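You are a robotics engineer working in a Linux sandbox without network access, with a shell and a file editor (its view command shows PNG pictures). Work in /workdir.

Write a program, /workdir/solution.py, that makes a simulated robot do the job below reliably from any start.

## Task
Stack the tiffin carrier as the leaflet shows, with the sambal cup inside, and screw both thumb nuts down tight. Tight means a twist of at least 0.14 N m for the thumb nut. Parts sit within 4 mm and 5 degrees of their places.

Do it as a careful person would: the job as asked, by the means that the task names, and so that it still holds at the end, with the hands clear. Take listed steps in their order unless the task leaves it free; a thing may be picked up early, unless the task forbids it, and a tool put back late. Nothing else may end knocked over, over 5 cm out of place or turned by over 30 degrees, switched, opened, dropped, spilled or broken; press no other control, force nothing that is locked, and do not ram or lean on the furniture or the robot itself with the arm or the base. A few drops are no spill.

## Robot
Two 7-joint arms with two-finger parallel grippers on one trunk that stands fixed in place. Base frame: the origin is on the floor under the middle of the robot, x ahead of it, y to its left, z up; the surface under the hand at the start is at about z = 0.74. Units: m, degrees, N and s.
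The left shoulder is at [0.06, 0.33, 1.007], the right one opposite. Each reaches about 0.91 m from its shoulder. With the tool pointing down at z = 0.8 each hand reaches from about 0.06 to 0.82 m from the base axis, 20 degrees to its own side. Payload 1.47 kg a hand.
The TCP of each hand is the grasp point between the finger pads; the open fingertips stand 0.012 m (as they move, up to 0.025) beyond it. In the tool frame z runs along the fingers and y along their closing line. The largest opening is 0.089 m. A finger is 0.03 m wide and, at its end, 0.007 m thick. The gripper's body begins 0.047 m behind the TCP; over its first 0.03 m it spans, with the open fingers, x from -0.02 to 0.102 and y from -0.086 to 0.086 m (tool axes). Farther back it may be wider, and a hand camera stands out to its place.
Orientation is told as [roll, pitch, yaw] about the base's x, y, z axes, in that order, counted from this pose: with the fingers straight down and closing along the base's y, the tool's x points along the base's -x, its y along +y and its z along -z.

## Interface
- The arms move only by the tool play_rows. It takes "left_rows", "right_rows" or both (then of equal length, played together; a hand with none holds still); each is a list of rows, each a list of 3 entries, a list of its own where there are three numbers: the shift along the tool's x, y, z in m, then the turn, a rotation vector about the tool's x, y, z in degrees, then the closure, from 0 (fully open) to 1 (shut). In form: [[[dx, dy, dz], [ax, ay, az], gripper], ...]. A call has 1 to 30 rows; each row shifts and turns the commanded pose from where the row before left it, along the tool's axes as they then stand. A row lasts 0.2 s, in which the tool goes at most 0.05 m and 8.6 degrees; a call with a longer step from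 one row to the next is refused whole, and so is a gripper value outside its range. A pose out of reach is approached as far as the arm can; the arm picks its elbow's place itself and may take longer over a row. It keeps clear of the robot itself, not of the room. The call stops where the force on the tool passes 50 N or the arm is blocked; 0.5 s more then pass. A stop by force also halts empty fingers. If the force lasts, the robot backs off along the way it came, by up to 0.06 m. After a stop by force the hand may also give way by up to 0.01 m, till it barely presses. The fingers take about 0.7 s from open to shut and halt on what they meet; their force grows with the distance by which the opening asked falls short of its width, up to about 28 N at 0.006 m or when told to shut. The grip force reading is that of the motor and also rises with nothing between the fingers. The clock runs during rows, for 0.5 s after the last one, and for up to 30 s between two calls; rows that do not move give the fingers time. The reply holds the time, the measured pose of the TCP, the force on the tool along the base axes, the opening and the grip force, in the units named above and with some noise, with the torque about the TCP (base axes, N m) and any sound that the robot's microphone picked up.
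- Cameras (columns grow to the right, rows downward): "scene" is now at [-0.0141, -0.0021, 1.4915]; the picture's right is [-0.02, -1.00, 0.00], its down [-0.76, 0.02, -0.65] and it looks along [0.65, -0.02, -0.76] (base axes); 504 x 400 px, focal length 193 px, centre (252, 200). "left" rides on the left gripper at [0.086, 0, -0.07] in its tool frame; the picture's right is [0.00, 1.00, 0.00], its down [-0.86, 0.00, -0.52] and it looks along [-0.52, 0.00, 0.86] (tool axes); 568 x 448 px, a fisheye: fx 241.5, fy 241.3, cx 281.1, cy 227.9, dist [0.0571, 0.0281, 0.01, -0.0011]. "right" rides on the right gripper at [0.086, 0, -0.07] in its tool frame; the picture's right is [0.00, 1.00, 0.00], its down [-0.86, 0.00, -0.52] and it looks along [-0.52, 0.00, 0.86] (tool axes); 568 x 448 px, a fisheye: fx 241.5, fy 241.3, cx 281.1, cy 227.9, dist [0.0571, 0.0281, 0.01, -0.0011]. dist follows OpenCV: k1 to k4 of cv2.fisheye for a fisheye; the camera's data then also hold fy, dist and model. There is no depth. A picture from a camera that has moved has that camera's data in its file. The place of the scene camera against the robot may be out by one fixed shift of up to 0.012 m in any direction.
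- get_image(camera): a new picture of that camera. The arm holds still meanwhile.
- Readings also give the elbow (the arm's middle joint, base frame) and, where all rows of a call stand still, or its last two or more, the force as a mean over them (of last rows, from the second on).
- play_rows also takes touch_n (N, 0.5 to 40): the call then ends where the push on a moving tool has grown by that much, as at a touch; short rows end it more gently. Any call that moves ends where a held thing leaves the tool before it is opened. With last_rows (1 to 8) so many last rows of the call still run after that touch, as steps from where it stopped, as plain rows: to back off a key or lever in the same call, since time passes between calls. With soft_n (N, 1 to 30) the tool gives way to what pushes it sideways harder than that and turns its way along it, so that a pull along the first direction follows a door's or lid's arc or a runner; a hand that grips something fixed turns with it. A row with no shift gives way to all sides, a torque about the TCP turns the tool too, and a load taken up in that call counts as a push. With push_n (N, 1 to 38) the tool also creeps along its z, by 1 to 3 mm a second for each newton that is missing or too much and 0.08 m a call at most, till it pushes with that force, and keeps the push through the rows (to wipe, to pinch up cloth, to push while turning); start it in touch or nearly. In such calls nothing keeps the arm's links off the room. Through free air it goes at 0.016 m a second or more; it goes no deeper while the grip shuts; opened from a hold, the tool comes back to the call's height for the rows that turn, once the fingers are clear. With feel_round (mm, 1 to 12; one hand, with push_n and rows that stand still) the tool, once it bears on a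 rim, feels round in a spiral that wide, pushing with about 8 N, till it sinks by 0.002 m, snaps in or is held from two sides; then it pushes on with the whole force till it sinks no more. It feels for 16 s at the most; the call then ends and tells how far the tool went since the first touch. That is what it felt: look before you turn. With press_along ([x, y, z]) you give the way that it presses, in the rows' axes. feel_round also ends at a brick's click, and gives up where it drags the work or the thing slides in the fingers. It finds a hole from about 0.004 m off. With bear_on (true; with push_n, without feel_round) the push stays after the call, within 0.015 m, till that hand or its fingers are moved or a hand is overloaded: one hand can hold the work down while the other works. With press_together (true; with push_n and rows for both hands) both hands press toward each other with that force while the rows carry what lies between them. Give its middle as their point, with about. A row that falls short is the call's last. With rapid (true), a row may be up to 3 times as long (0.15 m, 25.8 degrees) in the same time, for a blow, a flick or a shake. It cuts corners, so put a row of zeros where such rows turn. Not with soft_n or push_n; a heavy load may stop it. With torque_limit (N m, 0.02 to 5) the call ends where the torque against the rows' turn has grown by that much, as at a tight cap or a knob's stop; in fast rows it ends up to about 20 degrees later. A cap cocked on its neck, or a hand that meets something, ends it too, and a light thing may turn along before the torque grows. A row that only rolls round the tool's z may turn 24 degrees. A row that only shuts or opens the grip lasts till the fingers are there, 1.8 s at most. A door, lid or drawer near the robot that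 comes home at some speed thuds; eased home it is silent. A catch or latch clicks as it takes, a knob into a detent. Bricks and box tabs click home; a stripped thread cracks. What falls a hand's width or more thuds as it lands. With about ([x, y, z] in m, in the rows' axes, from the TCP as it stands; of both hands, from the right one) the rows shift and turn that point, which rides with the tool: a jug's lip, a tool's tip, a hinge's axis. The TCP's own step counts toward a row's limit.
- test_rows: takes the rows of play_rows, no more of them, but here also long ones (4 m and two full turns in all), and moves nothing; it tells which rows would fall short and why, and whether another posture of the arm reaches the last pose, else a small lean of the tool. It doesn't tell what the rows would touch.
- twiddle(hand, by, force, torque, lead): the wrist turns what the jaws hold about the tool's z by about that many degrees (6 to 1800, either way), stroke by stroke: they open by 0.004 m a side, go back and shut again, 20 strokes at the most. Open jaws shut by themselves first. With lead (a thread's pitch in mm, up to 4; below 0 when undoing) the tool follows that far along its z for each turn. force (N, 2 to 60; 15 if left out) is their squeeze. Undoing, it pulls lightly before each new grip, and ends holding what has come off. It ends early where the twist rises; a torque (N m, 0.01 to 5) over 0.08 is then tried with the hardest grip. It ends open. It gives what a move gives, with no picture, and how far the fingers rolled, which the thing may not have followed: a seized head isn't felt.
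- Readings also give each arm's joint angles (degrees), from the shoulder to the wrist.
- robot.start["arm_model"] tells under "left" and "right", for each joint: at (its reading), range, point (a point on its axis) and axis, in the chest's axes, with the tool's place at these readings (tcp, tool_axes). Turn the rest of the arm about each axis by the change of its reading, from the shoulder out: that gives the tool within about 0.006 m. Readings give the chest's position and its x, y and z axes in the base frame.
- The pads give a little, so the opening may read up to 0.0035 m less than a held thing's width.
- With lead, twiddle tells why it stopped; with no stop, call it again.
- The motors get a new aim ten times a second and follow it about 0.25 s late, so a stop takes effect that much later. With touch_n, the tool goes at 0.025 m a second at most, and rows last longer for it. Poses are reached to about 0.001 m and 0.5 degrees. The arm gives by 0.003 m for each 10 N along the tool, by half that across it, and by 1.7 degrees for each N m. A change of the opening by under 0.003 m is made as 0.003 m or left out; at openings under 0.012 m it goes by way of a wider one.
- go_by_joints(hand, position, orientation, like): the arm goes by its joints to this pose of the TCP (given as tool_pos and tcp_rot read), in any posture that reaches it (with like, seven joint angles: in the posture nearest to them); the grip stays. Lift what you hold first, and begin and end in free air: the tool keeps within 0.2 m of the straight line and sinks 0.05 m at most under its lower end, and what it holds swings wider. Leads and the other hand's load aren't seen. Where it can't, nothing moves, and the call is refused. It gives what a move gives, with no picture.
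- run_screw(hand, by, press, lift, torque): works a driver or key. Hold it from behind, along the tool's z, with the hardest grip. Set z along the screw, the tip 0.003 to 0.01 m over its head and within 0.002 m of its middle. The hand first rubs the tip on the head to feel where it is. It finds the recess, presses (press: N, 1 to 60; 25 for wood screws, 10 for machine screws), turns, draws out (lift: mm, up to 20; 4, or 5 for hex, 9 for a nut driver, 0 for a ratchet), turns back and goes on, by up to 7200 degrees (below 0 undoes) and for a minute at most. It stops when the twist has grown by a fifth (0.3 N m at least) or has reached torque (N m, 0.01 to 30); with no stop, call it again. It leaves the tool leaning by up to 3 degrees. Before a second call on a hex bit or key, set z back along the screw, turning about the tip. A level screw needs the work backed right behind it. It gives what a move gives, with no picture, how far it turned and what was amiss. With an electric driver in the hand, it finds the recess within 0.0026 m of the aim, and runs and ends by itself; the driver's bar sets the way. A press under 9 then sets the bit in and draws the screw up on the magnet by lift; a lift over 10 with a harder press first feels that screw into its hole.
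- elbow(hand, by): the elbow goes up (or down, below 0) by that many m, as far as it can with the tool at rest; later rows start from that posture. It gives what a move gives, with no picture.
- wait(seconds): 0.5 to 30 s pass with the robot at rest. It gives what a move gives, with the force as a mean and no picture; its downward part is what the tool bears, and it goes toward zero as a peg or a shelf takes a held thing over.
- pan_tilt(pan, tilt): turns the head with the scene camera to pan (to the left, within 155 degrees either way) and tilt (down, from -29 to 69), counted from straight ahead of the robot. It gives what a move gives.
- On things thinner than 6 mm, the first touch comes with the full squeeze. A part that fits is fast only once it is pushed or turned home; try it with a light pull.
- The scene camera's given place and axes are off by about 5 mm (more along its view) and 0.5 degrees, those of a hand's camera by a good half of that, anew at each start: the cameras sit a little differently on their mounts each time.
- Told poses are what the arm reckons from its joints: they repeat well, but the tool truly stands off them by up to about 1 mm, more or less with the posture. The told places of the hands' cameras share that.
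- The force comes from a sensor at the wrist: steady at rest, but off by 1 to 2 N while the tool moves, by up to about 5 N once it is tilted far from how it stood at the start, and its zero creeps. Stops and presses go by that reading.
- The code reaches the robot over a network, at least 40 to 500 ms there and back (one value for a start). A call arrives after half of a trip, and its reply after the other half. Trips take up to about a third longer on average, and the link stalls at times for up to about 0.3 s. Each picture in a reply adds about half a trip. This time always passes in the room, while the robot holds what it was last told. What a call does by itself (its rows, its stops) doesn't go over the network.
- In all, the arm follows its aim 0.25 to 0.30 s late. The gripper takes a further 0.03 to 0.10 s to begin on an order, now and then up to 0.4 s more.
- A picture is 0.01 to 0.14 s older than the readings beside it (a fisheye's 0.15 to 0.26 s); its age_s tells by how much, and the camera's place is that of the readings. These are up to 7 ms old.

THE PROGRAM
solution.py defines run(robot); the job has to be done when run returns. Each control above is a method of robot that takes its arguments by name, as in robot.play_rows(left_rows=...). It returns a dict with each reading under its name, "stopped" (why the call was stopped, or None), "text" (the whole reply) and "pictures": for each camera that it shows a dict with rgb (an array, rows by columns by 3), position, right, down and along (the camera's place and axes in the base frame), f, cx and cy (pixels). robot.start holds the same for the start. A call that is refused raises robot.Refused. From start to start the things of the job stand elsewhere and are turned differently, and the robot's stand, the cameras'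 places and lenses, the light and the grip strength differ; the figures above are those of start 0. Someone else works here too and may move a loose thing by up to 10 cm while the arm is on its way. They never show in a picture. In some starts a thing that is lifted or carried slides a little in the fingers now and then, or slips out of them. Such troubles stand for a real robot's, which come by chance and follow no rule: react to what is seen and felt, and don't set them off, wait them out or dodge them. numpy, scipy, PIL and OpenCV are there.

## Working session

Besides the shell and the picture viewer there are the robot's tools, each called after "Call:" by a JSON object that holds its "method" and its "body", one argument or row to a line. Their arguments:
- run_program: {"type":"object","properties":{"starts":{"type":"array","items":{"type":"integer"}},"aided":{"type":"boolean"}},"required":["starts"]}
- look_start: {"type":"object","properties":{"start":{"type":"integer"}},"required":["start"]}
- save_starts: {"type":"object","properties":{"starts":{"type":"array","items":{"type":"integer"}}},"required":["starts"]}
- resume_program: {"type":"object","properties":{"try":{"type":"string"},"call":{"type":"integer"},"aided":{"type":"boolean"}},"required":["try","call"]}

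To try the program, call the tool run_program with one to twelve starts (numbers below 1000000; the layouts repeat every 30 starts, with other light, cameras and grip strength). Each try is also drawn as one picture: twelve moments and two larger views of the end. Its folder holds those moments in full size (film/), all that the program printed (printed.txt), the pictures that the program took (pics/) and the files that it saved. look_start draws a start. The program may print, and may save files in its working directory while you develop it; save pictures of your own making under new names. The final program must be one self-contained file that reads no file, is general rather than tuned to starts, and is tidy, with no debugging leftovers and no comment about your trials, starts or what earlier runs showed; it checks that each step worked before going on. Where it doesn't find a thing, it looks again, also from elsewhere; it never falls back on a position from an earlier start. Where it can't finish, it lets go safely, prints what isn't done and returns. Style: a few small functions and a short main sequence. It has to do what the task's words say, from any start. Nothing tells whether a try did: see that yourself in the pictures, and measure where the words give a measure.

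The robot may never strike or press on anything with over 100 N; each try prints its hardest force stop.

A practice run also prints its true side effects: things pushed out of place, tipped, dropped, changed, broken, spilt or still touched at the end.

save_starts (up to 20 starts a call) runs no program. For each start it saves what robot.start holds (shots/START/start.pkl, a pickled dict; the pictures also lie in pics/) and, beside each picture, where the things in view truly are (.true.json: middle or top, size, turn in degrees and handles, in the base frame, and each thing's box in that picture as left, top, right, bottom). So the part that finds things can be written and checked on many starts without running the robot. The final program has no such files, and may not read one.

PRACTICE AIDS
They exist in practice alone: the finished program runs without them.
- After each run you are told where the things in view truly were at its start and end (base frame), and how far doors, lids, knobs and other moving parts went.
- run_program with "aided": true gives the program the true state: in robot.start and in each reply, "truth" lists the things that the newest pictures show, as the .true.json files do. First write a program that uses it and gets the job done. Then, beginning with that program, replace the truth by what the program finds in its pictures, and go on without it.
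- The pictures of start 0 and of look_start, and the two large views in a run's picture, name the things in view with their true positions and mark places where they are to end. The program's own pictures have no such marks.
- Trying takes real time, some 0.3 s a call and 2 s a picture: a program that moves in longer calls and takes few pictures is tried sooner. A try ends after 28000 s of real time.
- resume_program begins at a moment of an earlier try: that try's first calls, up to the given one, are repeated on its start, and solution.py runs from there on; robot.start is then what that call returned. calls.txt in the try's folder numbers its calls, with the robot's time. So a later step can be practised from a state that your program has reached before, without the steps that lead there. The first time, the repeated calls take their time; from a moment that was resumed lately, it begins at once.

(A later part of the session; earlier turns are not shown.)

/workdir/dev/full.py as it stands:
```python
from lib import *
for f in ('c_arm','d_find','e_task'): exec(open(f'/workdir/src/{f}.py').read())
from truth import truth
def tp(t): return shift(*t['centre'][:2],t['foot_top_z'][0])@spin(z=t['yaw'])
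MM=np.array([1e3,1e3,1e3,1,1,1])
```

```bash
cd /workdir && cat src/e_task.py; cat dev/harness.py dev/tail.py; cat dev/sum.sh
```

```text
# ---------------------------------------------------------------- handling

HOVER = 0.06
TRIES = 5
TIGHT = 0.25
PITCH = 0.001
STROKE = 120
NUT_DOWN = 0.198


def gap_for(shape):
    """The opening with which the fingers go round a thing."""
    return shape.width + (0.013 if shape.width > 0.02 else 0.024)


def grasp_at(shape, hold, lean=0):
    """The tool's pose in the thing's axes."""
    return hold @ DOWN @ spin(y=lean) @ shift(z=-fingertips(shape.width))


def holds_it(arm, shape):
    return -0.003 < arm.read("opening") - shape.width < 0.0015


def strain(arm, tool, rise, hand, obstacles):
    """How awkward this pose of the hand is; above 100 the arm cannot take it."""
    slack, twist = min(arm.slack(tool), arm.slack(raised(tool, rise))), abs(arm.twist(tool))
    if slack < 0.005 or twist > 155:
        return 1000
    near = obstacles[np.linalg.norm(obstacles - tool[:3, 3], axis=1) < 0.2]
    room = distance(hand, carry(np.linalg.inv(tool), near)) if len(near) else 1
    return 1000 * max(0, 0.015 - room) + 3000 * max(0, -room) + 200 * max(0, 0.02 - slack) + twist / 100


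def plan_grasp(bench, arms, thing, goals, rise, leans):
    """The easiest way to take the thing to one of the goals: an arm, its pose in the thing's axes, the goal."""
    shape, starts, best = thing.shape, [], (100, None)
    hand = hand_solids(gap_for(shape), shape.width)
    obstacles = np.concatenate([other.points() for other in bench.others(thing)])
    for arm, turn, hold, lean in itertools.product(arms, shape.turns, shape.holds, leans):
        grasp = grasp_at(shape, turn @ hold, lean)
        cost = lean / 2 + shape.is_round * abs(hold - shape.holds[0])[:3, 3] @ [500, 500, 1500]
        starts.append((cost + strain(arm, thing.pose @ grasp, HOVER, hand, obstacles), arm, grasp))
    for (cost, arm, grasp), goal in itertools.product(sorted(starts, key=lambda entry: entry[0]), goals):
        if cost < best[0]:
            cost += strain(arm, goal @ grasp, rise, hand, obstacles)
            best = min(best, (cost, (arm, grasp, goal)), key=lambda entry: entry[0])
    if best[1] is None:
        raise Failed(f"the {thing.name} is out of reach")
    return best[1]


def look_again(bench, arm, thing):
    view = arm.look()
    recognise(bench, thing, view, 0.02, FAINT if thing is bench.frame else CLEAR)
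    if thing is not bench.frame:
        stand_on_ground(bench, thing, view)


def take(bench, arms, thing, *wishes):
    """Looks at the thing from above and from close by, and grips it; returns the plan of the grasp."""
    arm, grasp, _ = plan_grasp(bench, arms, thing, *wishes)
    bench.make_way(arm)
    arm.travel(raised(thing.pose @ grasp, CRUISE - (thing.pose @ grasp)[2, 3]))
    look_again(bench, arm, thing)
    _, grasp, goal = plan_grasp(bench, [arm], thing, *wishes)
    arm.travel(raised(thing.pose @ grasp, HOVER))
    look_again(bench, arm, thing)
    arm.grip(gap_for(thing.shape))
    arm.settle(raised(thing.pose @ grasp, 0.04))
    if arm.feel_down(thing.pose @ grasp):
        raise Failed(f"the fingers do not go round the {thing.name}")
    arm.grip(0)
    if not holds_it(arm, thing.shape):
        raise Failed(f"the fingers do not close on the {thing.name}")
    arm.load = arm.pose()
    return arm, grasp, goal


def measure_in_hand(arm, part, held):
    """The part's pose in the tool's axes, from a new picture: it may have slid in the fingers."""
    view, shape, tool = arm.look(), part.shape, arm.pose()
    spread = [0.004, 0.004, 0.004, 1, 1, 0] if shape.is_round else [0.004, 0.002, 0.004, 2, 6, 3]
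    slides = [tool @ shift(x, 0, z) @ held for x in (0, -0.005, 0.005) for z in (0, 0.006)]
    score, pose = best_fit(shape, slides, [view], spread)
    if shape is TIN:
        score, pose = best_fit(shape, [pose @ spin(z=yaw) for yaw in range(-15, 16, 3)], [view], spread, ROUGH)
    if not holds_it(arm, shape) or score < FAINT or abs(step_between(tool @ held, pose)[3:5]).max() > 12:
        raise Failed(f"the {part.name} does not sit right in the fingers")
    return np.linalg.inv(tool) @ pose


def release(arm, opening, rise):
    arm.load = None
    arm.grip(opening)
    arm.go(arm.within_reach(raised(arm.pose(), rise)), stride=0.02)
    arm.grip(FULL_OPENING)


def let_go(arm):
    """Sets down whatever the hand holds, where it was taken if that can be reached, and lifts the hand clear."""
    if arm.carries() and apart(arm.pose(), arm.load) > 0.01:
        with contextlib.suppress(Failed):
            arm.travel(raised(arm.load, HOVER))
    if arm.carries():
        arm.feel_down(raised(arm.pose(), (arm.load - arm.pose())[2, 3] - 0.01))
    if arm.closure > 0:
        release(arm, min(FULL_OPENING, max(0.03, arm.read("opening") + 0.012)), HOVER)


def lower(arm, part, held, seat, feeling):
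    """Lowers the held part by touch and tells whether it reached its seat; if not, lifts it out again."""
    def too_high():
        return (arm.pose() @ held)[2, 3] - seat[2, 3]

    goal, rise = seat @ np.linalg.inv(held), part.entry - part.seat[2]
    arm.settle(raised(goal, rise))
    for _ in range(3):
        if too_high() > 0.0035:
            arm.feel_down(raised(goal, -0.006))
    if feeling and too_high() > 0.0035 and holds_it(arm, part.shape):
        arm.play([np.zeros(6)] * 5, push_n=6, feel_round=4, press_along=(-arm.pose()[2, :3]).tolist())
        if too_high() > 0.002:
            arm.feel_down(raised(arm.pose(), -too_high() - 0.006))
    if too_high() < 0.0035:
        return True
    arm.move(raised(arm.pose(), rise + 0.008 - too_high()))
    return False


def put_on(bench, arm, part):
    """Carries the part from the table to its seat."""
    if bench.measured != (arm, part.seat[0]):
        inspect(bench, arm, part)
    rise, seats = part.entry - part.seat[2], [bench.seat(part) @ turn for turn in part.shape.turns]
    _, _, seat = take(bench, [arm], part, seats, rise, (0, 8, 16))
    held = np.linalg.inv(arm.pose()) @ part.pose
    arm.move(raised(arm.pose(), 0.03))
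    held = measure_in_hand(arm, part, held)
    arm.travel(raised(seat, rise + 0.01) @ np.linalg.inv(held))
    for feeling in [False, False] if part.shape is TIN else [part.shape is NUT, True, True]:
        held = measure_in_hand(arm, part, held)
        if lower(arm, part, held, seat, feeling):
            return release(arm, gap_for(part.shape) - 0.004, max(rise, 0.04))
    raise Failed(f"the {part.name} does not go into its place")


def tried(bench, step, *arguments):
    """Runs a step and tells whether it worked; if not, the hands let go safely."""
    try:
        step(bench, *arguments)
        return True
    except (Failed, bench.robot.Refused) as trouble:
        print(f"Trouble: {trouble}")
        for arm in bench.arms:
            let_go(arm)
        return False


def shows_seated(bench, arm, part):
    """Whether the part shows in its seat, to this hand's camera or else to the other's."""
    return any(tried(bench, check_seated, eye, part) for eye in sorted(bench.arms, key=lambda other: other is not arm))


def stack(bench, part):
    for _ in range(TRIES):
        arm = bench.arm_for(part)
        placed = tried(bench, put_on, arm, part)
        if shows_seated(bench, arm, part) if placed else tried(bench, check_seated, arm, part, SURE):
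            return
        tried(bench, search, bench.loose())
    raise Failed(f"the {part.name} is not on the carrier")


def turn_nut(bench, arm, nut):
    """Turns the nut down its thread until the wrist feels the twist of a tight nut."""
    height, seat = nut.seat[2], bench.seat(nut)
    grasp = shift(*nut.pose[:2, 3] - seat[:2, 3]) @ seat @ grasp_at(NUT, NUT.holds[0])
    across = min((spin_about(grasp, yaw) for yaw in (0, 180)), key=lambda pose: abs(arm.twist(pose)))
    start = spin_about(across, -STROKE / 2)
    arm.travel(raised(start, 0.04))
    arm.grip(gap_for(NUT))
    arm.settle(raised(start, 0.04))
    if arm.feel_down(start):
        raise Failed(f"the fingers do not go round the {nut.name}")
    for _ in range(5):
        arm.reading = arm.robot.twiddle(hand=arm.side, by=6 * STROKE, lead=1000 * PITCH, torque=TIGHT, force=15)
        nut.seat[2] = max(NUT_DOWN, nut.seat[2] - PITCH * arm.reading["fingers rolled"] / 360)
        if arm.reading["stopped"]:
            break
        arm.settle(shift(*arm.pose()[:2, 3] - start[:2, 3], nut.seat[2] - height) @ start)
    if "torque asked for" not in (arm.reading["stopped"] or "") or nut.seat[2] > NUT_DOWN + PITCH:
        raise Failed(f"the {nut.name} does not get tight")
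    release(arm, gap_for(NUT), 0.04)


def screw_down(bench, nut):
    arm = max(bench.arms, key=lambda arm: arm.slack(nut.pose @ DOWN) + 0.05 * (arm in bench.measured))
    if arm not in bench.measured:
        shows_seated(bench, arm, nut)
    for _ in range(TRIES):
        tight = tried(bench, turn_nut, arm, nut)
        if shows_seated(bench, arm, nut) and tight:
            return bench.tightened.append(nut)
    raise Failed(f"the {nut.name} is not screwed down")


def ease(bench, pose):
    """The least slack that the arms have for their work on a frame at this pose."""
    needs = [(bench.arm_for(part), part.seat[0]) for part in bench.loose()]
    return min(arm.slack(pose @ shift(x, 0, 0.26) @ DOWN) for arm, x in needs)


def work_spot(bench):
    """The handiest pose for the frame in the lane between the trays, no nearer than the small parts stand."""
    here = bench.frame.pose
    large = np.array([part.pose[1, 3] for part in bench.parts if part.shape in (TIN, LID)])
    lane = (large[large > here[1, 3]].min() + large[large < here[1, 3]].max()) / 2
    front = np.median([part.pose[0, 3] for part in bench.loose() if part.shape not in (TIN, LID)])
    obstacles = np.concatenate([part.points() for part in bench.loose()])[:, :2]
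    spots = [shift(x, y, here[2, 3]) @ spin(z=yaw)
             for x in np.arange(front, max(front, here[0, 3]) + 0.005, 0.01)
             for y in lane + np.linspace(-0.04, 0.04, 9) for yaw in heading(here) + np.arange(-90, 91, 10)
             if abs(y - lane) + FRAME.radius * abs(np.sin(np.radians(yaw))) < 0.114
             and np.hypot(*(obstacles - [x, y]).T).min() > FRAME.radius + 0.015]
    return max([here] + spots, key=lambda spot: min(ease(bench, spot), 0.03) - 0.02 * apart(spot, here)
               - 2e-5 * abs(step_between(here, spot)[5]))


def draw_near(bench):
    """Lifts the frame by a rod and sets it where both hands can work above it."""
    frame = bench.frame
    arm, grasp, goal = take(bench, bench.arms, frame, [work_spot(bench)], HOVER, range(0, 41, 8))
    start, way = frame.pose, step_between(frame.pose, goal) * [1, 1, 0, 0, 0, 1]
    for share in np.linspace(0, 1, 5):
        frame.pose = start @ nudge(way * share)
        arm.load = frame.pose @ grasp
        arm.move(raised(arm.load, 0.012))
    let_go(arm)


def prepare(bench):
    search(bench, [bench.frame] + bench.loose())
    if ease(bench, bench.frame.pose) < 0.015:
        draw_near(bench)
    for arm in bench.arms:
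        calibrate(bench, arm)
    if ease(bench, bench.frame.pose) < 0.006:
        raise Failed("the frame stands too far away")


def assemble(bench):
    if not any(tried(bench, prepare) for _ in range(3)):
        raise Failed("the parts are not ready to be stacked")
    for part in bench.parts:
        stack(bench, part)
    for nut in bench.nuts:
        stack(bench, nut)
        screw_down(bench, nut)


def run(robot):
    bench = Bench(robot)
    tried(bench, assemble)
    tried(bench, Bench.make_way, None)
    undone = [f"put on the {part.name}" for part in bench.loose()]
    undone += [f"tighten the {nut.name}" for nut in bench.nuts if nut not in bench.tightened]
    print("Not done: " + ", ".join(undone) if undone else "The carrier is stacked and both thumb nuts are tight.")

# ================= dev harness
import pickle
np.set_printoptions(precision=4,suppress=True,linewidth=200)
LOG=[]; TAG=['']; NCALL=[0]
class Spy:
    def __init__(s,r): s._r=r; s.start=r.start; s.Refused=r.Refused; s.truth=r.start.get('truth'); s.f=open('trace.txt','w')
    def __getattr__(s,n):
        def call(**k):
            NCALL[0]+=1
            try: r=getattr(s._r,n)(**k)
            except Exception as e:
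                s.f.write(f'{NCALL[0]} {n} REFUSED {e}\n'); s.f.flush(); raise
            if r.get('truth'): s.truth=r['truth']
            h='left' if 'left_rows' in k or k.get('hand')=='left' else 'right' if 'right_rows' in k or k.get('hand')=='right' else getattr(s,'h','left')
            s.h=h
            o={a:b for a,b in k.items() if not a.endswith('_rows')}
            if h+'_tool_pos' in r:
                s.f.write(f"{NCALL[0]} {n} {h[0]} n={len(k.get(h+'_rows',[]))} {o} t={r['time']} p={r[h+'_tool_pos']} r={r[h+'_tcp_rot']} F={r[h+'_wrist_force']} T={r[h+'_wrist_torque']} o={r[h+'_opening']} g={r[h+'_gripper_force']} J={r[h+'_joint angles']} e={r[h+'_elbow']} {r['stopped'] or ''}\n")
                extra=[l for l in r['text'].split('\n') if not l.startswith(('left_','right_','time','chest','head'))]
                if extra: s.f.write('      | '+' | '.join(extra)[:600]+'\n')
            else: s.f.write(f'{NCALL[0]} {n} {o}\n')
            s.f.flush(); return r
        return call
_look=Arm.look
def _spy_look(self,tag=None):
    v=_look(self); n=len(LOG); tag=tag or f'{n}{TAG[0]}'; LOG.append(tag); v.tag=tag
    with open('log.pkl','ab') as f: pickle.dump((tag,self.side,{k:x for k,x in self.reading.items() if k not in('pictures','arm_model')},v.picture,self.mount.copy(),self.robot.truth,NCALL[0]),f)
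    return v
Arm.look=_spy_look
def P(T): return '(%.1f %.1f %.1f y%.1f t%.1f)'%(*(T[:3,3]*1000),heading(T),tilt(T))
def show(a,tag=''): print('#%d'%NCALL[0],tag,P(a.pose()),'F',a.read('wrist_force'),'T',a.read('wrist_torque'),'o',a.read('opening'),a.reading['stopped'] or '')
def true_pose(robot,name,near=None):
    L=[t for t in robot.truth or [] if t['name'].startswith(name)]
    if not L: return None
    t=min(L,key=lambda t:np.hypot(*(np.array(t['centre'][:2])-near[:2,3]))) if near is not None else L[0]
    return shift(*t['centre'][:2],t['foot_top_z'][0])@spin(z=t['yaw'])
NAMES={'frame':'carrier frame','green tin':'green','yellow tin':'yellow','red tin':'red','sambal cup':'sambal','lid':'tiffin lid','handle':'carrying','first thumb nut':'thumb','second thumb nut':'thumb','tray':('beige','cream')}
DEV=open('dev.txt','w'); SPY=[None]
def say(*a): _print('#%d'%NCALL[0],*a,file=DEV,flush=True)
def err(th,pose=None):
    pose=th.pose if pose is None else pose
    T=true_pose(SPY[0],NAMES[th.name],pose) if pose is not None else None
    if T is None: return ''
    return 'err(%.1f %.1f %.1f y%.1f)'%(*((pose-T)[:3,3]*1000),0 if th.shape.is_round else wrap(heading(pose)-heading(T),180))
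def wrapfn(name,after,before=None):
    f=globals()[name]
    def g(*a,**k):
        if before: before(*a)
        r=f(*a,**k); after(r,*a); return r
    g.__name__=name; globals()[name]=g
LASTM=[]
def ms(): m=list(LASTM); LASTM.clear(); return m[-4:]
def settag(t): TAG[0]=t
MM=[1e3,1e3,1e3,1,1,1]
wrapfn('best_fit',lambda r,*a: LASTM.append(round(float(r[0]),2)))
wrapfn('look_again',lambda r,b,a,th: say(' see',th.name,LOG[-1],P(th.pose),err(th),ms()))
wrapfn('calibrate',lambda r,b,a: say('cal',a.side,(a.mount*MM).round(2),P(b.frame.pose),err(b.frame),ms()),lambda *a:settag('cal'))
wrapfn('inspect',lambda r,b,a,*x: say(' inspect',LOG[-1],a.side,P(b.frame.pose),err(b.frame),ms()),lambda *a:settag('insp'))
wrapfn('search',lambda r,b,*a: [say(' found',th.name,P(th.pose),err(th)) for th in b.others(None)]+ms(),lambda *a:settag('search'))
wrapfn('wall_hue',lambda r,b,t,v: say(' hue %.0f'%r,P(t.pose)))
wrapfn('take',lambda r,b,a,th,*x: say(' took',th.name,r[0].side,P(r[1]),r[0].read('opening')),lambda *a:settag('take'))
wrapfn('measure_in_hand',lambda r,a,p,h: say(' inhand',LOG[-1],(step_between(h,r)*MM).round(1),err(p,a.pose()@r),ms()),lambda *a:settag('hand'))
wrapfn('lower',lambda r,a,p,h,s,f: say(' lower',r,(step_between(s,a.pose()@h)*MM).round(1),a.read('wrist_force')))
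wrapfn('turn_nut',lambda r,b,a,n: say(' turned',n.seat[2]))
wrapfn('check_seated',lambda r,b,a,p,*x: say('seated',p.name,(step_between(b.seat(p),p.pose)*MM).round(1),ms(),'t',a.reading['time']))
_print=print
def print(*a,**k):
    if 'file' not in k: say('!!',*a,ms())
    _print(*a,**k)
_run=run
def run(robot):
    SPY[0]=Spy(robot)
    try: _run(SPY[0])
    except Exception:
        import traceback; say(traceback.format_exc()); raise
#!/bin/bash
# short digest of runs
for r in /workdir/runs/$1*; do echo "== $(basename $r) $(tail -1 $r/dev.txt | cut -c1-60) maxelbow $(grep -E '^[0-9]+ [a-z_]+ l ' $r/trace.txt | grep -oE 'e=\[[^]]*\]' | awk -F, '{if($2>m)m=$2}END{print m}') leant $(grep -c 'leant on' $r/trace.txt) touch2 $(grep -c 'lower False' $r/dev.txt)"; grep -E '!!|Traceback' $r/dev.txt | head -n -1 | cut -c1-170; done
```

```bash
cd /workdir && ls runs | tail -30; for r in runs/028_start202 runs/028_start228; do echo == $r; grep -B4 -A5 'lower False' $r/dev.txt | cut -c1-200; done
```

```text
016_start55
016_start57
016_start58
024_start55
025_start55
026_start55
027_start200
027_start202
027_start209
027_start210
027_start211
027_start214
027_start215
027_start217
027_start219
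027_start224
027_start225
027_start43
028_start202
028_start226
028_start227
028_start228
028_start229
028_start231
028_start233
028_start235
028_start236
028_start237
028_start238
028_start43
== runs/028_start202
#263  see handle 47take (542.2 -232.7 744.0 y89.8 t0.0) err(0.2 -0.7 0.0 y-0.2) [0.86]
#268  took handle right (0.0 -0.0 51.0 y180.0 t0.0) 0.0168
#271  inhand 48hand [-0.7 -0.1 -1.1  1.5  0.8  0.1] err(-0.9 -0.6 -1.0 y-0.0) [0.69]
#276  inhand 49hand [ 0.1  1.1 -0.4  1.6 -1.3  0.9] err(0.3 -0.2 0.8 y0.5) [0.57]
#283  lower False [ 0.   0.4 35.4 -0.   0.1  0.1] [-0.4  0.  -0.7]
#285  inhand 50hand [ 0.2  0.1  3.   0.6  2.2 -0.5] err(-1.1 -0.1 1.7 y0.3) [0.62]
#289  lower True [ 0.  -0.1  2.4 -0.1  0.   0.1] [-0.5 -0.3  0.8]
#299  inspect 52insp right (553.6 55.2 740.0 y155.0 t0.0) err(-0.4 0.2 0.0 y1.0) [0.25, 0.53]
#299 seated handle [-1.2  0.2 -0.8 -0.1 -0.1 -0.3] [0.67] t 495.6
#307  inspect 54insp left (553.3 55.2 740.0 y154.6 t0.0) err(-0.7 0.2 0.0 y0.6) [0.34, 0.27]
== runs/028_start228
#112  see yellow tin 21take (652.9 439.6 744.0 y7.2 t0.0) err(-0.1 0.6 0.0 y0.2) [0.73]
#118  took yellow tin left (0.0 60.5 52.7 y180.0 t0.0) 0.0065
#121  inhand 22hand [ 0.2  1.9 -1.2  0.1  0.2  0.3] err(-0.4 0.1 -0.8 y0.5) [0.69, 0.68]
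#126  inhand 23hand [-0.5  0.4 -3.3  0.4  0.1  1.3] err(-0.3 0.4 -0.2 y-0.2) [0.71, 0.7]
#133  lower False [  0.8   1.  128.9   0.    0.1  -0. ] [ 0.1 -0.1 -1.7]
#135  inhand 24hand [-1.5 -0.2 -6.  -0.1  1.4  1.4] err(-0.7 0.3 1.5 y0.1) [0.74, 0.74]
#138  lower True [-0.4 -0.6 -0.2 -0.1 -0.1  0. ] [ 0.1  0.  -1.6]
#149  inspect 26insp left (556.7 73.2 740.0 y152.2 t0.0) err(-0.3 0.2 0.0 y0.2) [0.27, 0.59]
#149 seated yellow tin [ 0.1  0.7 -1.5 -0.2 -0.1 -0.5] [0.63] t 260.0
#152  see red tin 27take (671.4 290.5 744.0 y7.0 t0.0) err(0.4 0.5 0.0 y-0.0) [0.69]
--
#300  see handle 54take (535.5 -180.4 744.0 y89.8 t0.0) err(0.5 -0.4 0.0 y-0.2) [0.86]
#306  took handle right (0.0 -0.0 51.0 y180.0 t0.0) 0.0167
#309  inhand 55hand [-0.7  0.3  0.5 -0.5  2.2 -0.3] err(0.8 -1.1 0.3 y-0.5) [0.65]
#314  inhand 56hand [ 0.1 -0.4 -0.4 -0.7 -2.1  0. ] err(0.4 -1.2 4.4 y-0.8) [0.65]
#320  lower False [ 0.1  0.3 34.9  0.   0.1 -0. ] [-0.2 -0.3 -0.3]
#322  inhand 57hand [ 0.2 -0.  -1.4  0.1 -1.4 -0. ] err(-0.3 -0.0 -0.6 y-0.7) [0.69]
#328  lower True [-0.7  2.6  1.9  0.2 -0.   0.7] [-2.3  2.9  3.2]
#338  inspect 59insp right (557.1 70.4 740.0 y153.5 t0.0) err(0.1 -0.6 0.0 y0.5) [0.29, 0.5]
#338 seated handle [-1.1  1.  -1.1 -0.3 -0.5 -0.6] [0.68] t 543.8
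#346  inspect 61insp left (556.7 71.1 740.0 y153.1 t0.0) err(-0.3 0.1 0.0 y0.1) [0.37, 0.31]
```

```bash
cd /workdir && cat dev/t26.py; cat dev/lib.py; cat runs/028_start43/dev.txt | cut -c1-200 | sed -n 1,110p
```

```text
from full import *
SH={'green':TIN,'yellow':TIN,'red':TIN,'sambal':CUP,'tiffin lid':LID,'carrying':HANDLE,'thumb':NUT,'carrier frame':FRAME}
def marks(shape,pose,view):
    _, dark, spots, normals = view.edges_of(shape, pose, ())
    if not len(spots): return None
    column, row = np.round(spots).astype(int).T
    agree = (view.grain[row, column] * (normals @ [1, -1j]) ** 2).real
    offset, trust = view.snap(spots, normals, dark, 2)
    m=np.where((abs(offset) < 1.2) & (trust > 0), agree, np.minimum(agree, 0))
    blank=cv2.erode(view.image.min(2),np.ones((3,3)))[row,column]>245
    return m,blank,agree,offset,dark
D=load2('016_start43')
for k,v in D.items():
    if v.side!='left' or v.call>151 and 'take' not in k: continue
    v.mount=np.array([-2.75,-2.15,8.67,-.65,.42,.36])/MM
    o=[]
    for t in v.truth:
        sh=next((s for n,s in SH.items() if t['name'].startswith(n)),None)
        if sh is None or t['centre'][1]<-0.05: continue
        s,p=best_fit(sh,[tp(t)],[v],standing(sh),ROUGH)
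        r=marks(sh,p,v)
        if r is None: continue
        m,b,a,off,d=r
        o.append('%s %.2f/%.2f(%d%%) e%.1f'%(t['name'][:5],s,m[~b].sum()/max((~b).sum(),40),100*b.mean(),apart(p,tp(t))*1e3))
    print(k,' | '.join(o))
import glob,pickle,json,time,sys
exec(open('/workdir/src/a_geometry.py').read()); exec(open('/workdir/src/b_vision.py').read())
np.set_printoptions(precision=4,suppress=True,linewidth=200)
def toolpose(r,h):
    T=shift(*r[h+'_tool_pos']); T[:3,:3]=Rotation.from_euler('xyz',r[h+'_tcp_rot'],degrees=True).as_matrix(); return T@DOWN
def mkview(p,r,h,mount=None):
    T=toolpose(r,h); return View(p,T,r[h+'_opening'],np.zeros(6) if mount is None else mount)
def loadlog(run,mounts=None):
    mounts=mounts or {'left':np.zeros(6),'right':np.zeros(6)}
    return {t:mkview(p,r,c,mounts[c]) for t,c,r,p in pickle.load(open(run+'/log.pkl','rb')) if c!='scene'}
def draw(v,items,size=500,crop=True,solids=(),text=''):
    S=[v.edges_of(s,T,solids) for s,T in items]; uv=np.concatenate([s[2] for s in S]+[np.zeros((0,2))]); dk=np.concatenate([s[1] for s in S]+[np.zeros(0,bool)])
    lo,hi=(np.maximum(uv.min(0)-14,0),np.minimum(uv.max(0)+14,[567,447])) if crop and len(uv) else (np.zeros(2),np.array([567,447.]))
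    sc=size/max(hi-lo); A=np.array([[-sc,0,sc*hi[0]],[0,-sc,sc*hi[1]]])
    im=cv2.warpAffine(np.ascontiguousarray(v.picture['rgb'][:,:,::-1]),A,(size,size if crop else int(size*448/568)),flags=cv2.INTER_CUBIC)
    for q,d in zip((hi-uv)*sc,dk): cv2.circle(im,(int(q[0]*16),int(q[1]*16)),13,(0,0,255) if d else (255,0,255),-1,cv2.LINE_AA,4)
    cv2.putText(im,text,(3,14),0,.45,(0,255,255),1,cv2.LINE_AA); return im
def grid(ims,n):
    H=max(i.shape[0] for i in ims); W=max(i.shape[1] for i in ims)
    ims=[cv2.copyMakeBorder(i,0,H-i.shape[0],0,W-i.shape[1],0) for i in ims]
    while len(ims)%n: ims.append(ims[0]*0)
    return np.vstack([np.hstack(ims[i:i+n]) for i in range(0,len(ims),n)])
def load2(run,same_mount=False):
    D={}; run=sorted(glob.glob(f'/workdir/runs/{run}*'),key=len)[0] if '/' not in str(run) else run
    with open(run+'/log.pkl','rb') as f:
        while True:
            try: t,c,r,p,m,tr,n=pickle.load(f)
            except EOFError: break
            v=mkview(p,r,c,m); v.tool=toolpose(r,c); v.truth=tr; v.call=n; v.side=c; v.r=r; v.tag=t; D[t]=v
    return D
def raw(v,sc=1,text=None):
    im=cv2.resize(np.ascontiguousarray(v.picture['rgb'][::-1,::-1,::-1]),None,fx=sc,fy=sc,interpolation=cv2.INTER_AREA if sc<1 else cv2.INTER_CUBIC)
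    cv2.putText(im,text or v.tag,(3,14),0,.45,(0,255,255),1,cv2.LINE_AA); return im
def P(T): return '(%.1f %.1f %.1f y%.1f t%.1f)'%(*(T[:3,3]*1000),heading(T),tilt(T))
#8  hue nan (711.2 341.3 749.9 y3.1 t0.0)
#8  hue nan (708.2 -360.4 747.2 y176.2 t0.0)
#16  hue 47 (710.7 340.4 749.4 y3.2 t0.0)
#16  hue 101 (708.2 -360.4 747.2 y176.2 t0.0)
#16  hue 23 (714.9 194.7 748.4 y1.8 t0.0)
#16  found frame (666.3 -5.5 747.2 y94.2 t0.0) err(-1.7 2.5 7.2 y0.2)
#16  found tray (681.9 -289.9 746.2 y86.4 t0.0) err(-2.1 3.1 6.2 y-0.6)
#16  found tray (679.9 262.6 747.7 y92.9 t0.0) err(2.9 -1.4 7.7 y-0.1)
#16  found green tin (708.2 -360.4 747.2 y176.2 t0.0) err(-1.8 2.6 3.2 y-0.8)
#16  found yellow tin (710.7 340.4 749.4 y3.2 t0.0) err(2.7 0.4 5.4 y0.2)
#16  found red tin (714.9 194.7 748.4 y1.8 t0.0) err(-0.1 4.7 4.4 y-1.2)
#16  found sambal cup (577.0 132.8 742.3 y-0.0 t0.0) err(-15.0 -127.2 -1.7 y0.0)
#16  found lid (741.3 -218.9 746.7 y-0.0 t0.0) err(-1.7 3.1 2.7 y0.0)
#16  found handle (589.4 -263.9 744.0 y86.3 t0.0) err(-0.6 4.1 -0.0 y-0.7)
#16  found first thumb nut (588.6 174.6 741.8 y-0.0 t0.0) err(2.6 0.6 -2.2 y0.0)
#16  found second thumb nut (581.8 347.0 741.4 y-0.0 t0.0) err(3.8 3.0 -2.6 y0.0)
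#20  see frame 4take (674.1 -7.5 744.0 y93.5 t0.0) err(6.1 0.5 4.0 y-0.5) [0.57]
#24  see frame 5take (673.1 -7.7 743.8 y94.2 t0.0) err(5.1 0.3 3.8 y0.2) [0.68]
#30  took frame left (78.0 -0.0 179.8 y90.0 t0.0) 0.008
#50 cal left [-1.33 -3.02  9.21 -0.76  0.3   0.21] (592.0 1.3 740.1 y64.5 t0.0) err(-0.0 0.3 0.1 y0.5) [0.61, 0.6, 0.77]
#61 cal right [ 1.26 -1.94  6.36 -0.16  0.33  0.15] (591.1 1.3 740.0 y63.8 t0.0) err(-0.9 0.3 0.0 y-0.2) [0.62, 0.65, 0.7]
#64  see green tin 12take (709.7 -362.3 744.0 y176.4 t0.0) err(-0.3 0.7 0.0 y-0.6) [0.8]
#68  see green tin 13take (709.9 -363.5 744.0 y175.9 t0.0) err(-0.1 -0.5 0.0 y-1.1) [0.81]
#74  took green tin right (-0.0 60.5 52.7 y-0.0 t0.0) 0.0064
#77  inhand 14hand [ 0.2  0.9 -1.9  0.2 -0.1 -0.4] err(-0.3 -0.4 -0.9 y-0.5) [0.68, 0.68]
#82  inhand 15hand [-0.  -0.  -2.4  0.1 -0.2  1.1] err(-1.2 -0.2 -1.0 y-0.5) [0.6, 0.59]
#86  lower True [-1.8 -0.8 -1.7  0.1  0.  -0.1] [ 0.2 -1.2 -0.5]
#97  inspect 17insp right (591.4 1.9 740.0 y64.0 t0.0) err(-0.6 -0.1 0.0 y0.0) [0.46, 0.61]
#97 seated green tin [ 1.4  1.  -1.5  0.6  0.   0. ] [0.6] t 214.2
#105  inspect 19insp left (592.3 1.9 740.0 y64.7 t0.0) err(0.3 -0.1 0.0 y0.7) [0.48, 0.25]
#108  see yellow tin 20take (709.9 342.0 744.0 y3.6 t0.0) err(1.9 2.0 0.0 y0.6) [0.61]
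#112  see yellow tin 21take (712.3 340.5 744.0 y8.3 t0.0) err(4.3 0.5 0.0 y5.3) [0.53]
#118  took yellow tin left (0.0 60.5 52.7 y180.0 t0.0) 0.0064
#121  inhand 22hand [ 1.4  2.  -3.9  0.6  0.4 -0.6] err(0.4 0.4 -3.3 y0.6) [0.66, 0.66]
#126  inhand 23hand [-0.2 -0.3 -0.4 -0.1  0.2 -0.3] err(0.3 1.0 -2.8 y0.3) [0.81, 0.81]
#130  lower True [ 0.4 -1.3 -3.8 -0.   0.2  0.1] [-0.3  0.4  0. ]
#141  inspect 25insp left (592.5 1.8 740.0 y64.7 t0.0) err(0.5 -0.2 0.0 y0.7) [0.31, 0.42]
#141 seated yellow tin [ 0.2 -0.7 -3.5  0.5 -0.6 -0.2] [0.62] t 295.7
#144  see red tin 26take (716.0 189.3 744.0 y2.2 t0.0) err(1.0 -0.7 0.0 y-0.8) [0.74]
#148  see red tin 27take (716.3 189.6 744.0 y1.3 t0.0) err(1.3 -0.4 0.0 y-1.7) [0.76]
#153  took red tin left (-0.0 -60.5 52.7 y180.0 t0.0) 0.0064
#156  inhand 28hand [-0.2 -2.1 -4.4 -0.5  0.8  0.2] err(-0.6 -0.7 -4.0 y0.7) [0.74, 0.74]
#161  inhand 29hand [ 0.3 -0.5  0.3 -0.4 -0.2 -0.3] err(-0.6 -0.3 -1.8 y0.3) [0.77, 0.78]
#165  lower True [ 0.4  0.1 -3.   0.2  0.   0.1] [-0.4  0.3 -1.6]
#176  inspect 31insp left (592.9 1.4 740.0 y64.5 t0.0) err(0.9 -0.6 0.0 y0.5) [0.24, 0.38]
#176 seated red tin [-0.  -0.2 -4.5  0.5 -0.3  0.2] [0.63] t 358.7
#179  see sambal cup 32take (571.5 141.7 744.0 y2.7 t0.0) err(-20.5 -118.3 0.0 y0.0) [0.5]
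#183 !! Trouble: the sambal cup is not where it was seen [0.28]
#191  inspect 35insp left (593.1 1.6 740.0 y65.2 t0.0) err(1.1 -0.4 0.0 y1.2) [0.4, 0.4]
#191 !! Trouble: the sambal cup does not sit in its place [0.02]
#197  found frame (593.1 1.6 740.0 y65.2 t0.0) err(1.1 -0.4 0.0 y1.2)
#197  found tray (684.3 -293.3 740.8 y86.2 t0.0) err(0.3 -0.3 0.8 y-0.8)
#197  found tray (676.6 264.5 738.6 y92.8 t0.0) err(-0.4 0.5 -1.4 y-0.2)
#197  found sambal cup (770.4 395.3 741.9 y-0.0 t0.0) err(178.4 135.3 -2.1 y0.0)
#197  found lid (744.2 -222.0 742.9 y-0.0 t0.0) err(1.2 -0.0 -1.1 y0.0)
#197  found handle (591.1 -265.8 741.1 y86.5 t0.0) err(1.1 2.2 -2.9 y-0.5)
#197  found first thumb nut (578.6 345.3 741.6 y-0.0 t0.0) err(0.6 1.3 -2.4 y0.0)
#197  found second thumb nut (586.6 174.6 741.2 y-0.0 t0.0) err(0.6 0.6 -2.8 y0.0)
#200  see sambal cup 38take (782.3 394.2 744.0 y2.8 t0.0) err(190.3 134.2 0.0 y0.0) [0.49]
#204  see sambal cup 39take (790.8 385.6 744.0 y2.6 t0.0) err(198.8 125.6 0.0 y0.0) [0.39]
#210 !! Trouble: the fingers do not close on the sambal cup []
#221  inspect 41insp left (592.8 1.4 740.0 y64.5 t0.0) err(0.8 -0.6 0.0 y0.5) [0.39, 0.39]
#221 !! Trouble: the sambal cup does not sit in its place [0.08]
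#233  found frame (592.8 1.4 740.0 y64.5 t0.0) err(0.8 -0.6 0.0 y0.5)
#233  found tray (683.0 -294.3 740.5 y86.2 t0.0) err(-1.0 -1.3 0.5 y-0.8)
#233  found tray (677.2 263.3 738.2 y92.8 t0.0) err(0.2 -0.7 -1.8 y-0.2)
#233  found sambal cup (775.1 385.9 742.2 y-0.0 t0.0) err(183.1 125.9 -1.8 y0.0)
#233  found lid (741.9 -223.9 744.0 y-0.0 t0.0) err(-1.1 -1.9 -0.0 y0.0)
#233  found handle (591.2 -267.3 739.9 y86.2 t0.0) err(1.2 0.7 -4.1 y-0.8)
#233  found first thumb nut (586.5 174.1 741.2 y-0.0 t0.0) err(0.5 0.1 -2.8 y0.0)
#233  found second thumb nut (578.4 344.9 742.1 y-0.0 t0.0) err(0.4 0.9 -1.9 y0.0)
#236  see sambal cup 46take (784.6 393.1 744.0 y2.8 t0.0) err(192.6 133.1 0.0 y0.0) [0.43]
#240  see sambal cup 47take (792.0 392.4 744.0 y2.4 t0.0) err(200.0 132.4 0.0 y0.0) [0.5]
#245 !! Trouble: the fingers do not close on the sambal cup []
#256  inspect 49insp left (592.9 1.5 740.0 y64.1 t0.0) err(0.9 -0.5 0.0 y0.1) [0.38, 0.38]
#256 !! Trouble: the sambal cup does not sit in its place [0.07]
#278  found frame (592.9 1.5 740.0 y64.1 t0.0) err(0.9 -0.5 0.0 y0.1)
#278  found tray (683.7 -293.4 740.3 y86.3 t0.0) err(-0.3 -0.4 0.3 y-0.7)
#278  found tray (676.0 263.8 736.6 y92.8 t0.0) err(-1.0 -0.2 -3.4 y-0.2)
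#278  found sambal cup (891.0 322.8 741.9 y-0.0 t0.0) err(299.0 62.8 -2.1 y0.0)
#278  found lid (741.5 -221.4 743.8 y-0.0 t0.0) err(-1.5 0.6 -0.2 y0.0)
#278  found handle (589.3 -267.2 742.8 y86.3 t0.0) err(-0.7 0.8 -1.2 y-0.7)
#278  found first thumb nut (578.3 345.1 741.4 y-0.0 t0.0) err(0.3 1.1 -2.6 y0.0)
#278  found second thumb nut (586.4 174.5 741.3 y-0.0 t0.0) err(0.4 0.5 -2.7 y0.0)
#278 !! Trouble: the sambal cup is out of reach []
#285  inspect 57insp left (593.0 1.2 740.0 y65.2 t0.0) err(1.0 -0.8 0.0 y1.2) [0.4, 0.4]
#285 !! Trouble: the sambal cup does not sit in its place [0.02]
#304  found frame (593.0 1.2 740.0 y65.2 t0.0) err(1.0 -0.8 0.0 y1.2)
#304  found tray (683.2 -294.1 740.4 y86.2 t0.0) err(-0.8 -1.1 0.4 y-0.8)
#304  found tray (677.0 263.4 738.4 y92.8 t0.0) err(0.0 -0.6 -1.6 y-0.2)
#304  found sambal cup (588.4 264.2 741.4 y-0.0 t0.0) err(-3.6 4.2 -2.6 y0.0)
#304  found lid (741.9 -223.9 744.2 y-0.0 t0.0) err(-1.1 -1.9 0.2 y0.0)
#304  found handle (589.8 -267.7 741.8 y86.2 t0.0) err(-0.2 0.3 -2.2 y-0.8)
#304  found first thumb nut (578.8 343.6 741.4 y-0.0 t0.0) err(0.8 -0.4 -2.6 y0.0)
#304  found second thumb nut (586.2 174.0 741.2 y-0.0 t0.0) err(0.2 -0.0 -2.8 y0.0)
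#308  see sambal cup 64take (591.8 264.0 744.0 y2.9 t0.0) err(-0.2 4.0 0.0 y0.0) [0.59]
#312  see sambal cup 65take (592.6 260.1 744.0 y2.9 t0.0) err(0.6 0.1 0.0 y0.0) [0.84]
#317  took sambal cup left (0.0 -0.0 42.2 y180.0 t0.0) 0.0516
#320  inhand 66hand [-1.1  0.4 -4.   0.3  0.1  0. ] err(0.7 0.3 -4.7 y0.0) [0.8]
#325  inhand 67hand [ 0.2  1.6  1.   2.7 -0.   0. ] err(0.8 -0.7 -2.8 y0.0) [0.8]
#328  lower True [ 0.2 -0.4 -4.1  0.2 -0.  -0. ] [-0.2  0.   0.3]
#339  inspect 69insp left (593.2 1.1 740.0 y64.8 t0.0) err(1.2 -0.9 0.0 y0.8) [0.41, 0.41]
#339 seated sambal cup [-0.9  1.2 -4.   1.6  1.5  0. ] [0.71] t 750.1
#347  inspect 71insp right (591.5 1.9 740.0 y64.1 t0.0) err(-0.5 -0.1 0.0 y0.1) [0.53, 0.34]
#350  see lid 72take (743.1 -221.9 744.0 y-3.7 t0.0) err(0.1 0.1 0.0 y0.0) [0.54]
#354  see lid 73take (744.0 -221.0 744.0 y-3.7 t0.0) err(1.0 1.0 0.0 y0.0) [0.71]
#360  took lid right (0.0 -0.0 43.5 y180.0 t0.0) 0.05
#363  inhand 74hand [-1.6  0.5 -2.3 -0.1  0.2 -0. ] err(-0.8 0.0 -2.1 y0.0) [0.57]
#368  inhand 75hand [ 0.2 -0.1  0.2 -0.1 -0.1  0. ] err(-1.0 0.0 -1.2 y0.0) [0.52]
#372  lower True [ 0.7  0.5 -1.7  0.3 -0.1  0.1] [-0.1 -0.1 -1. ]
```

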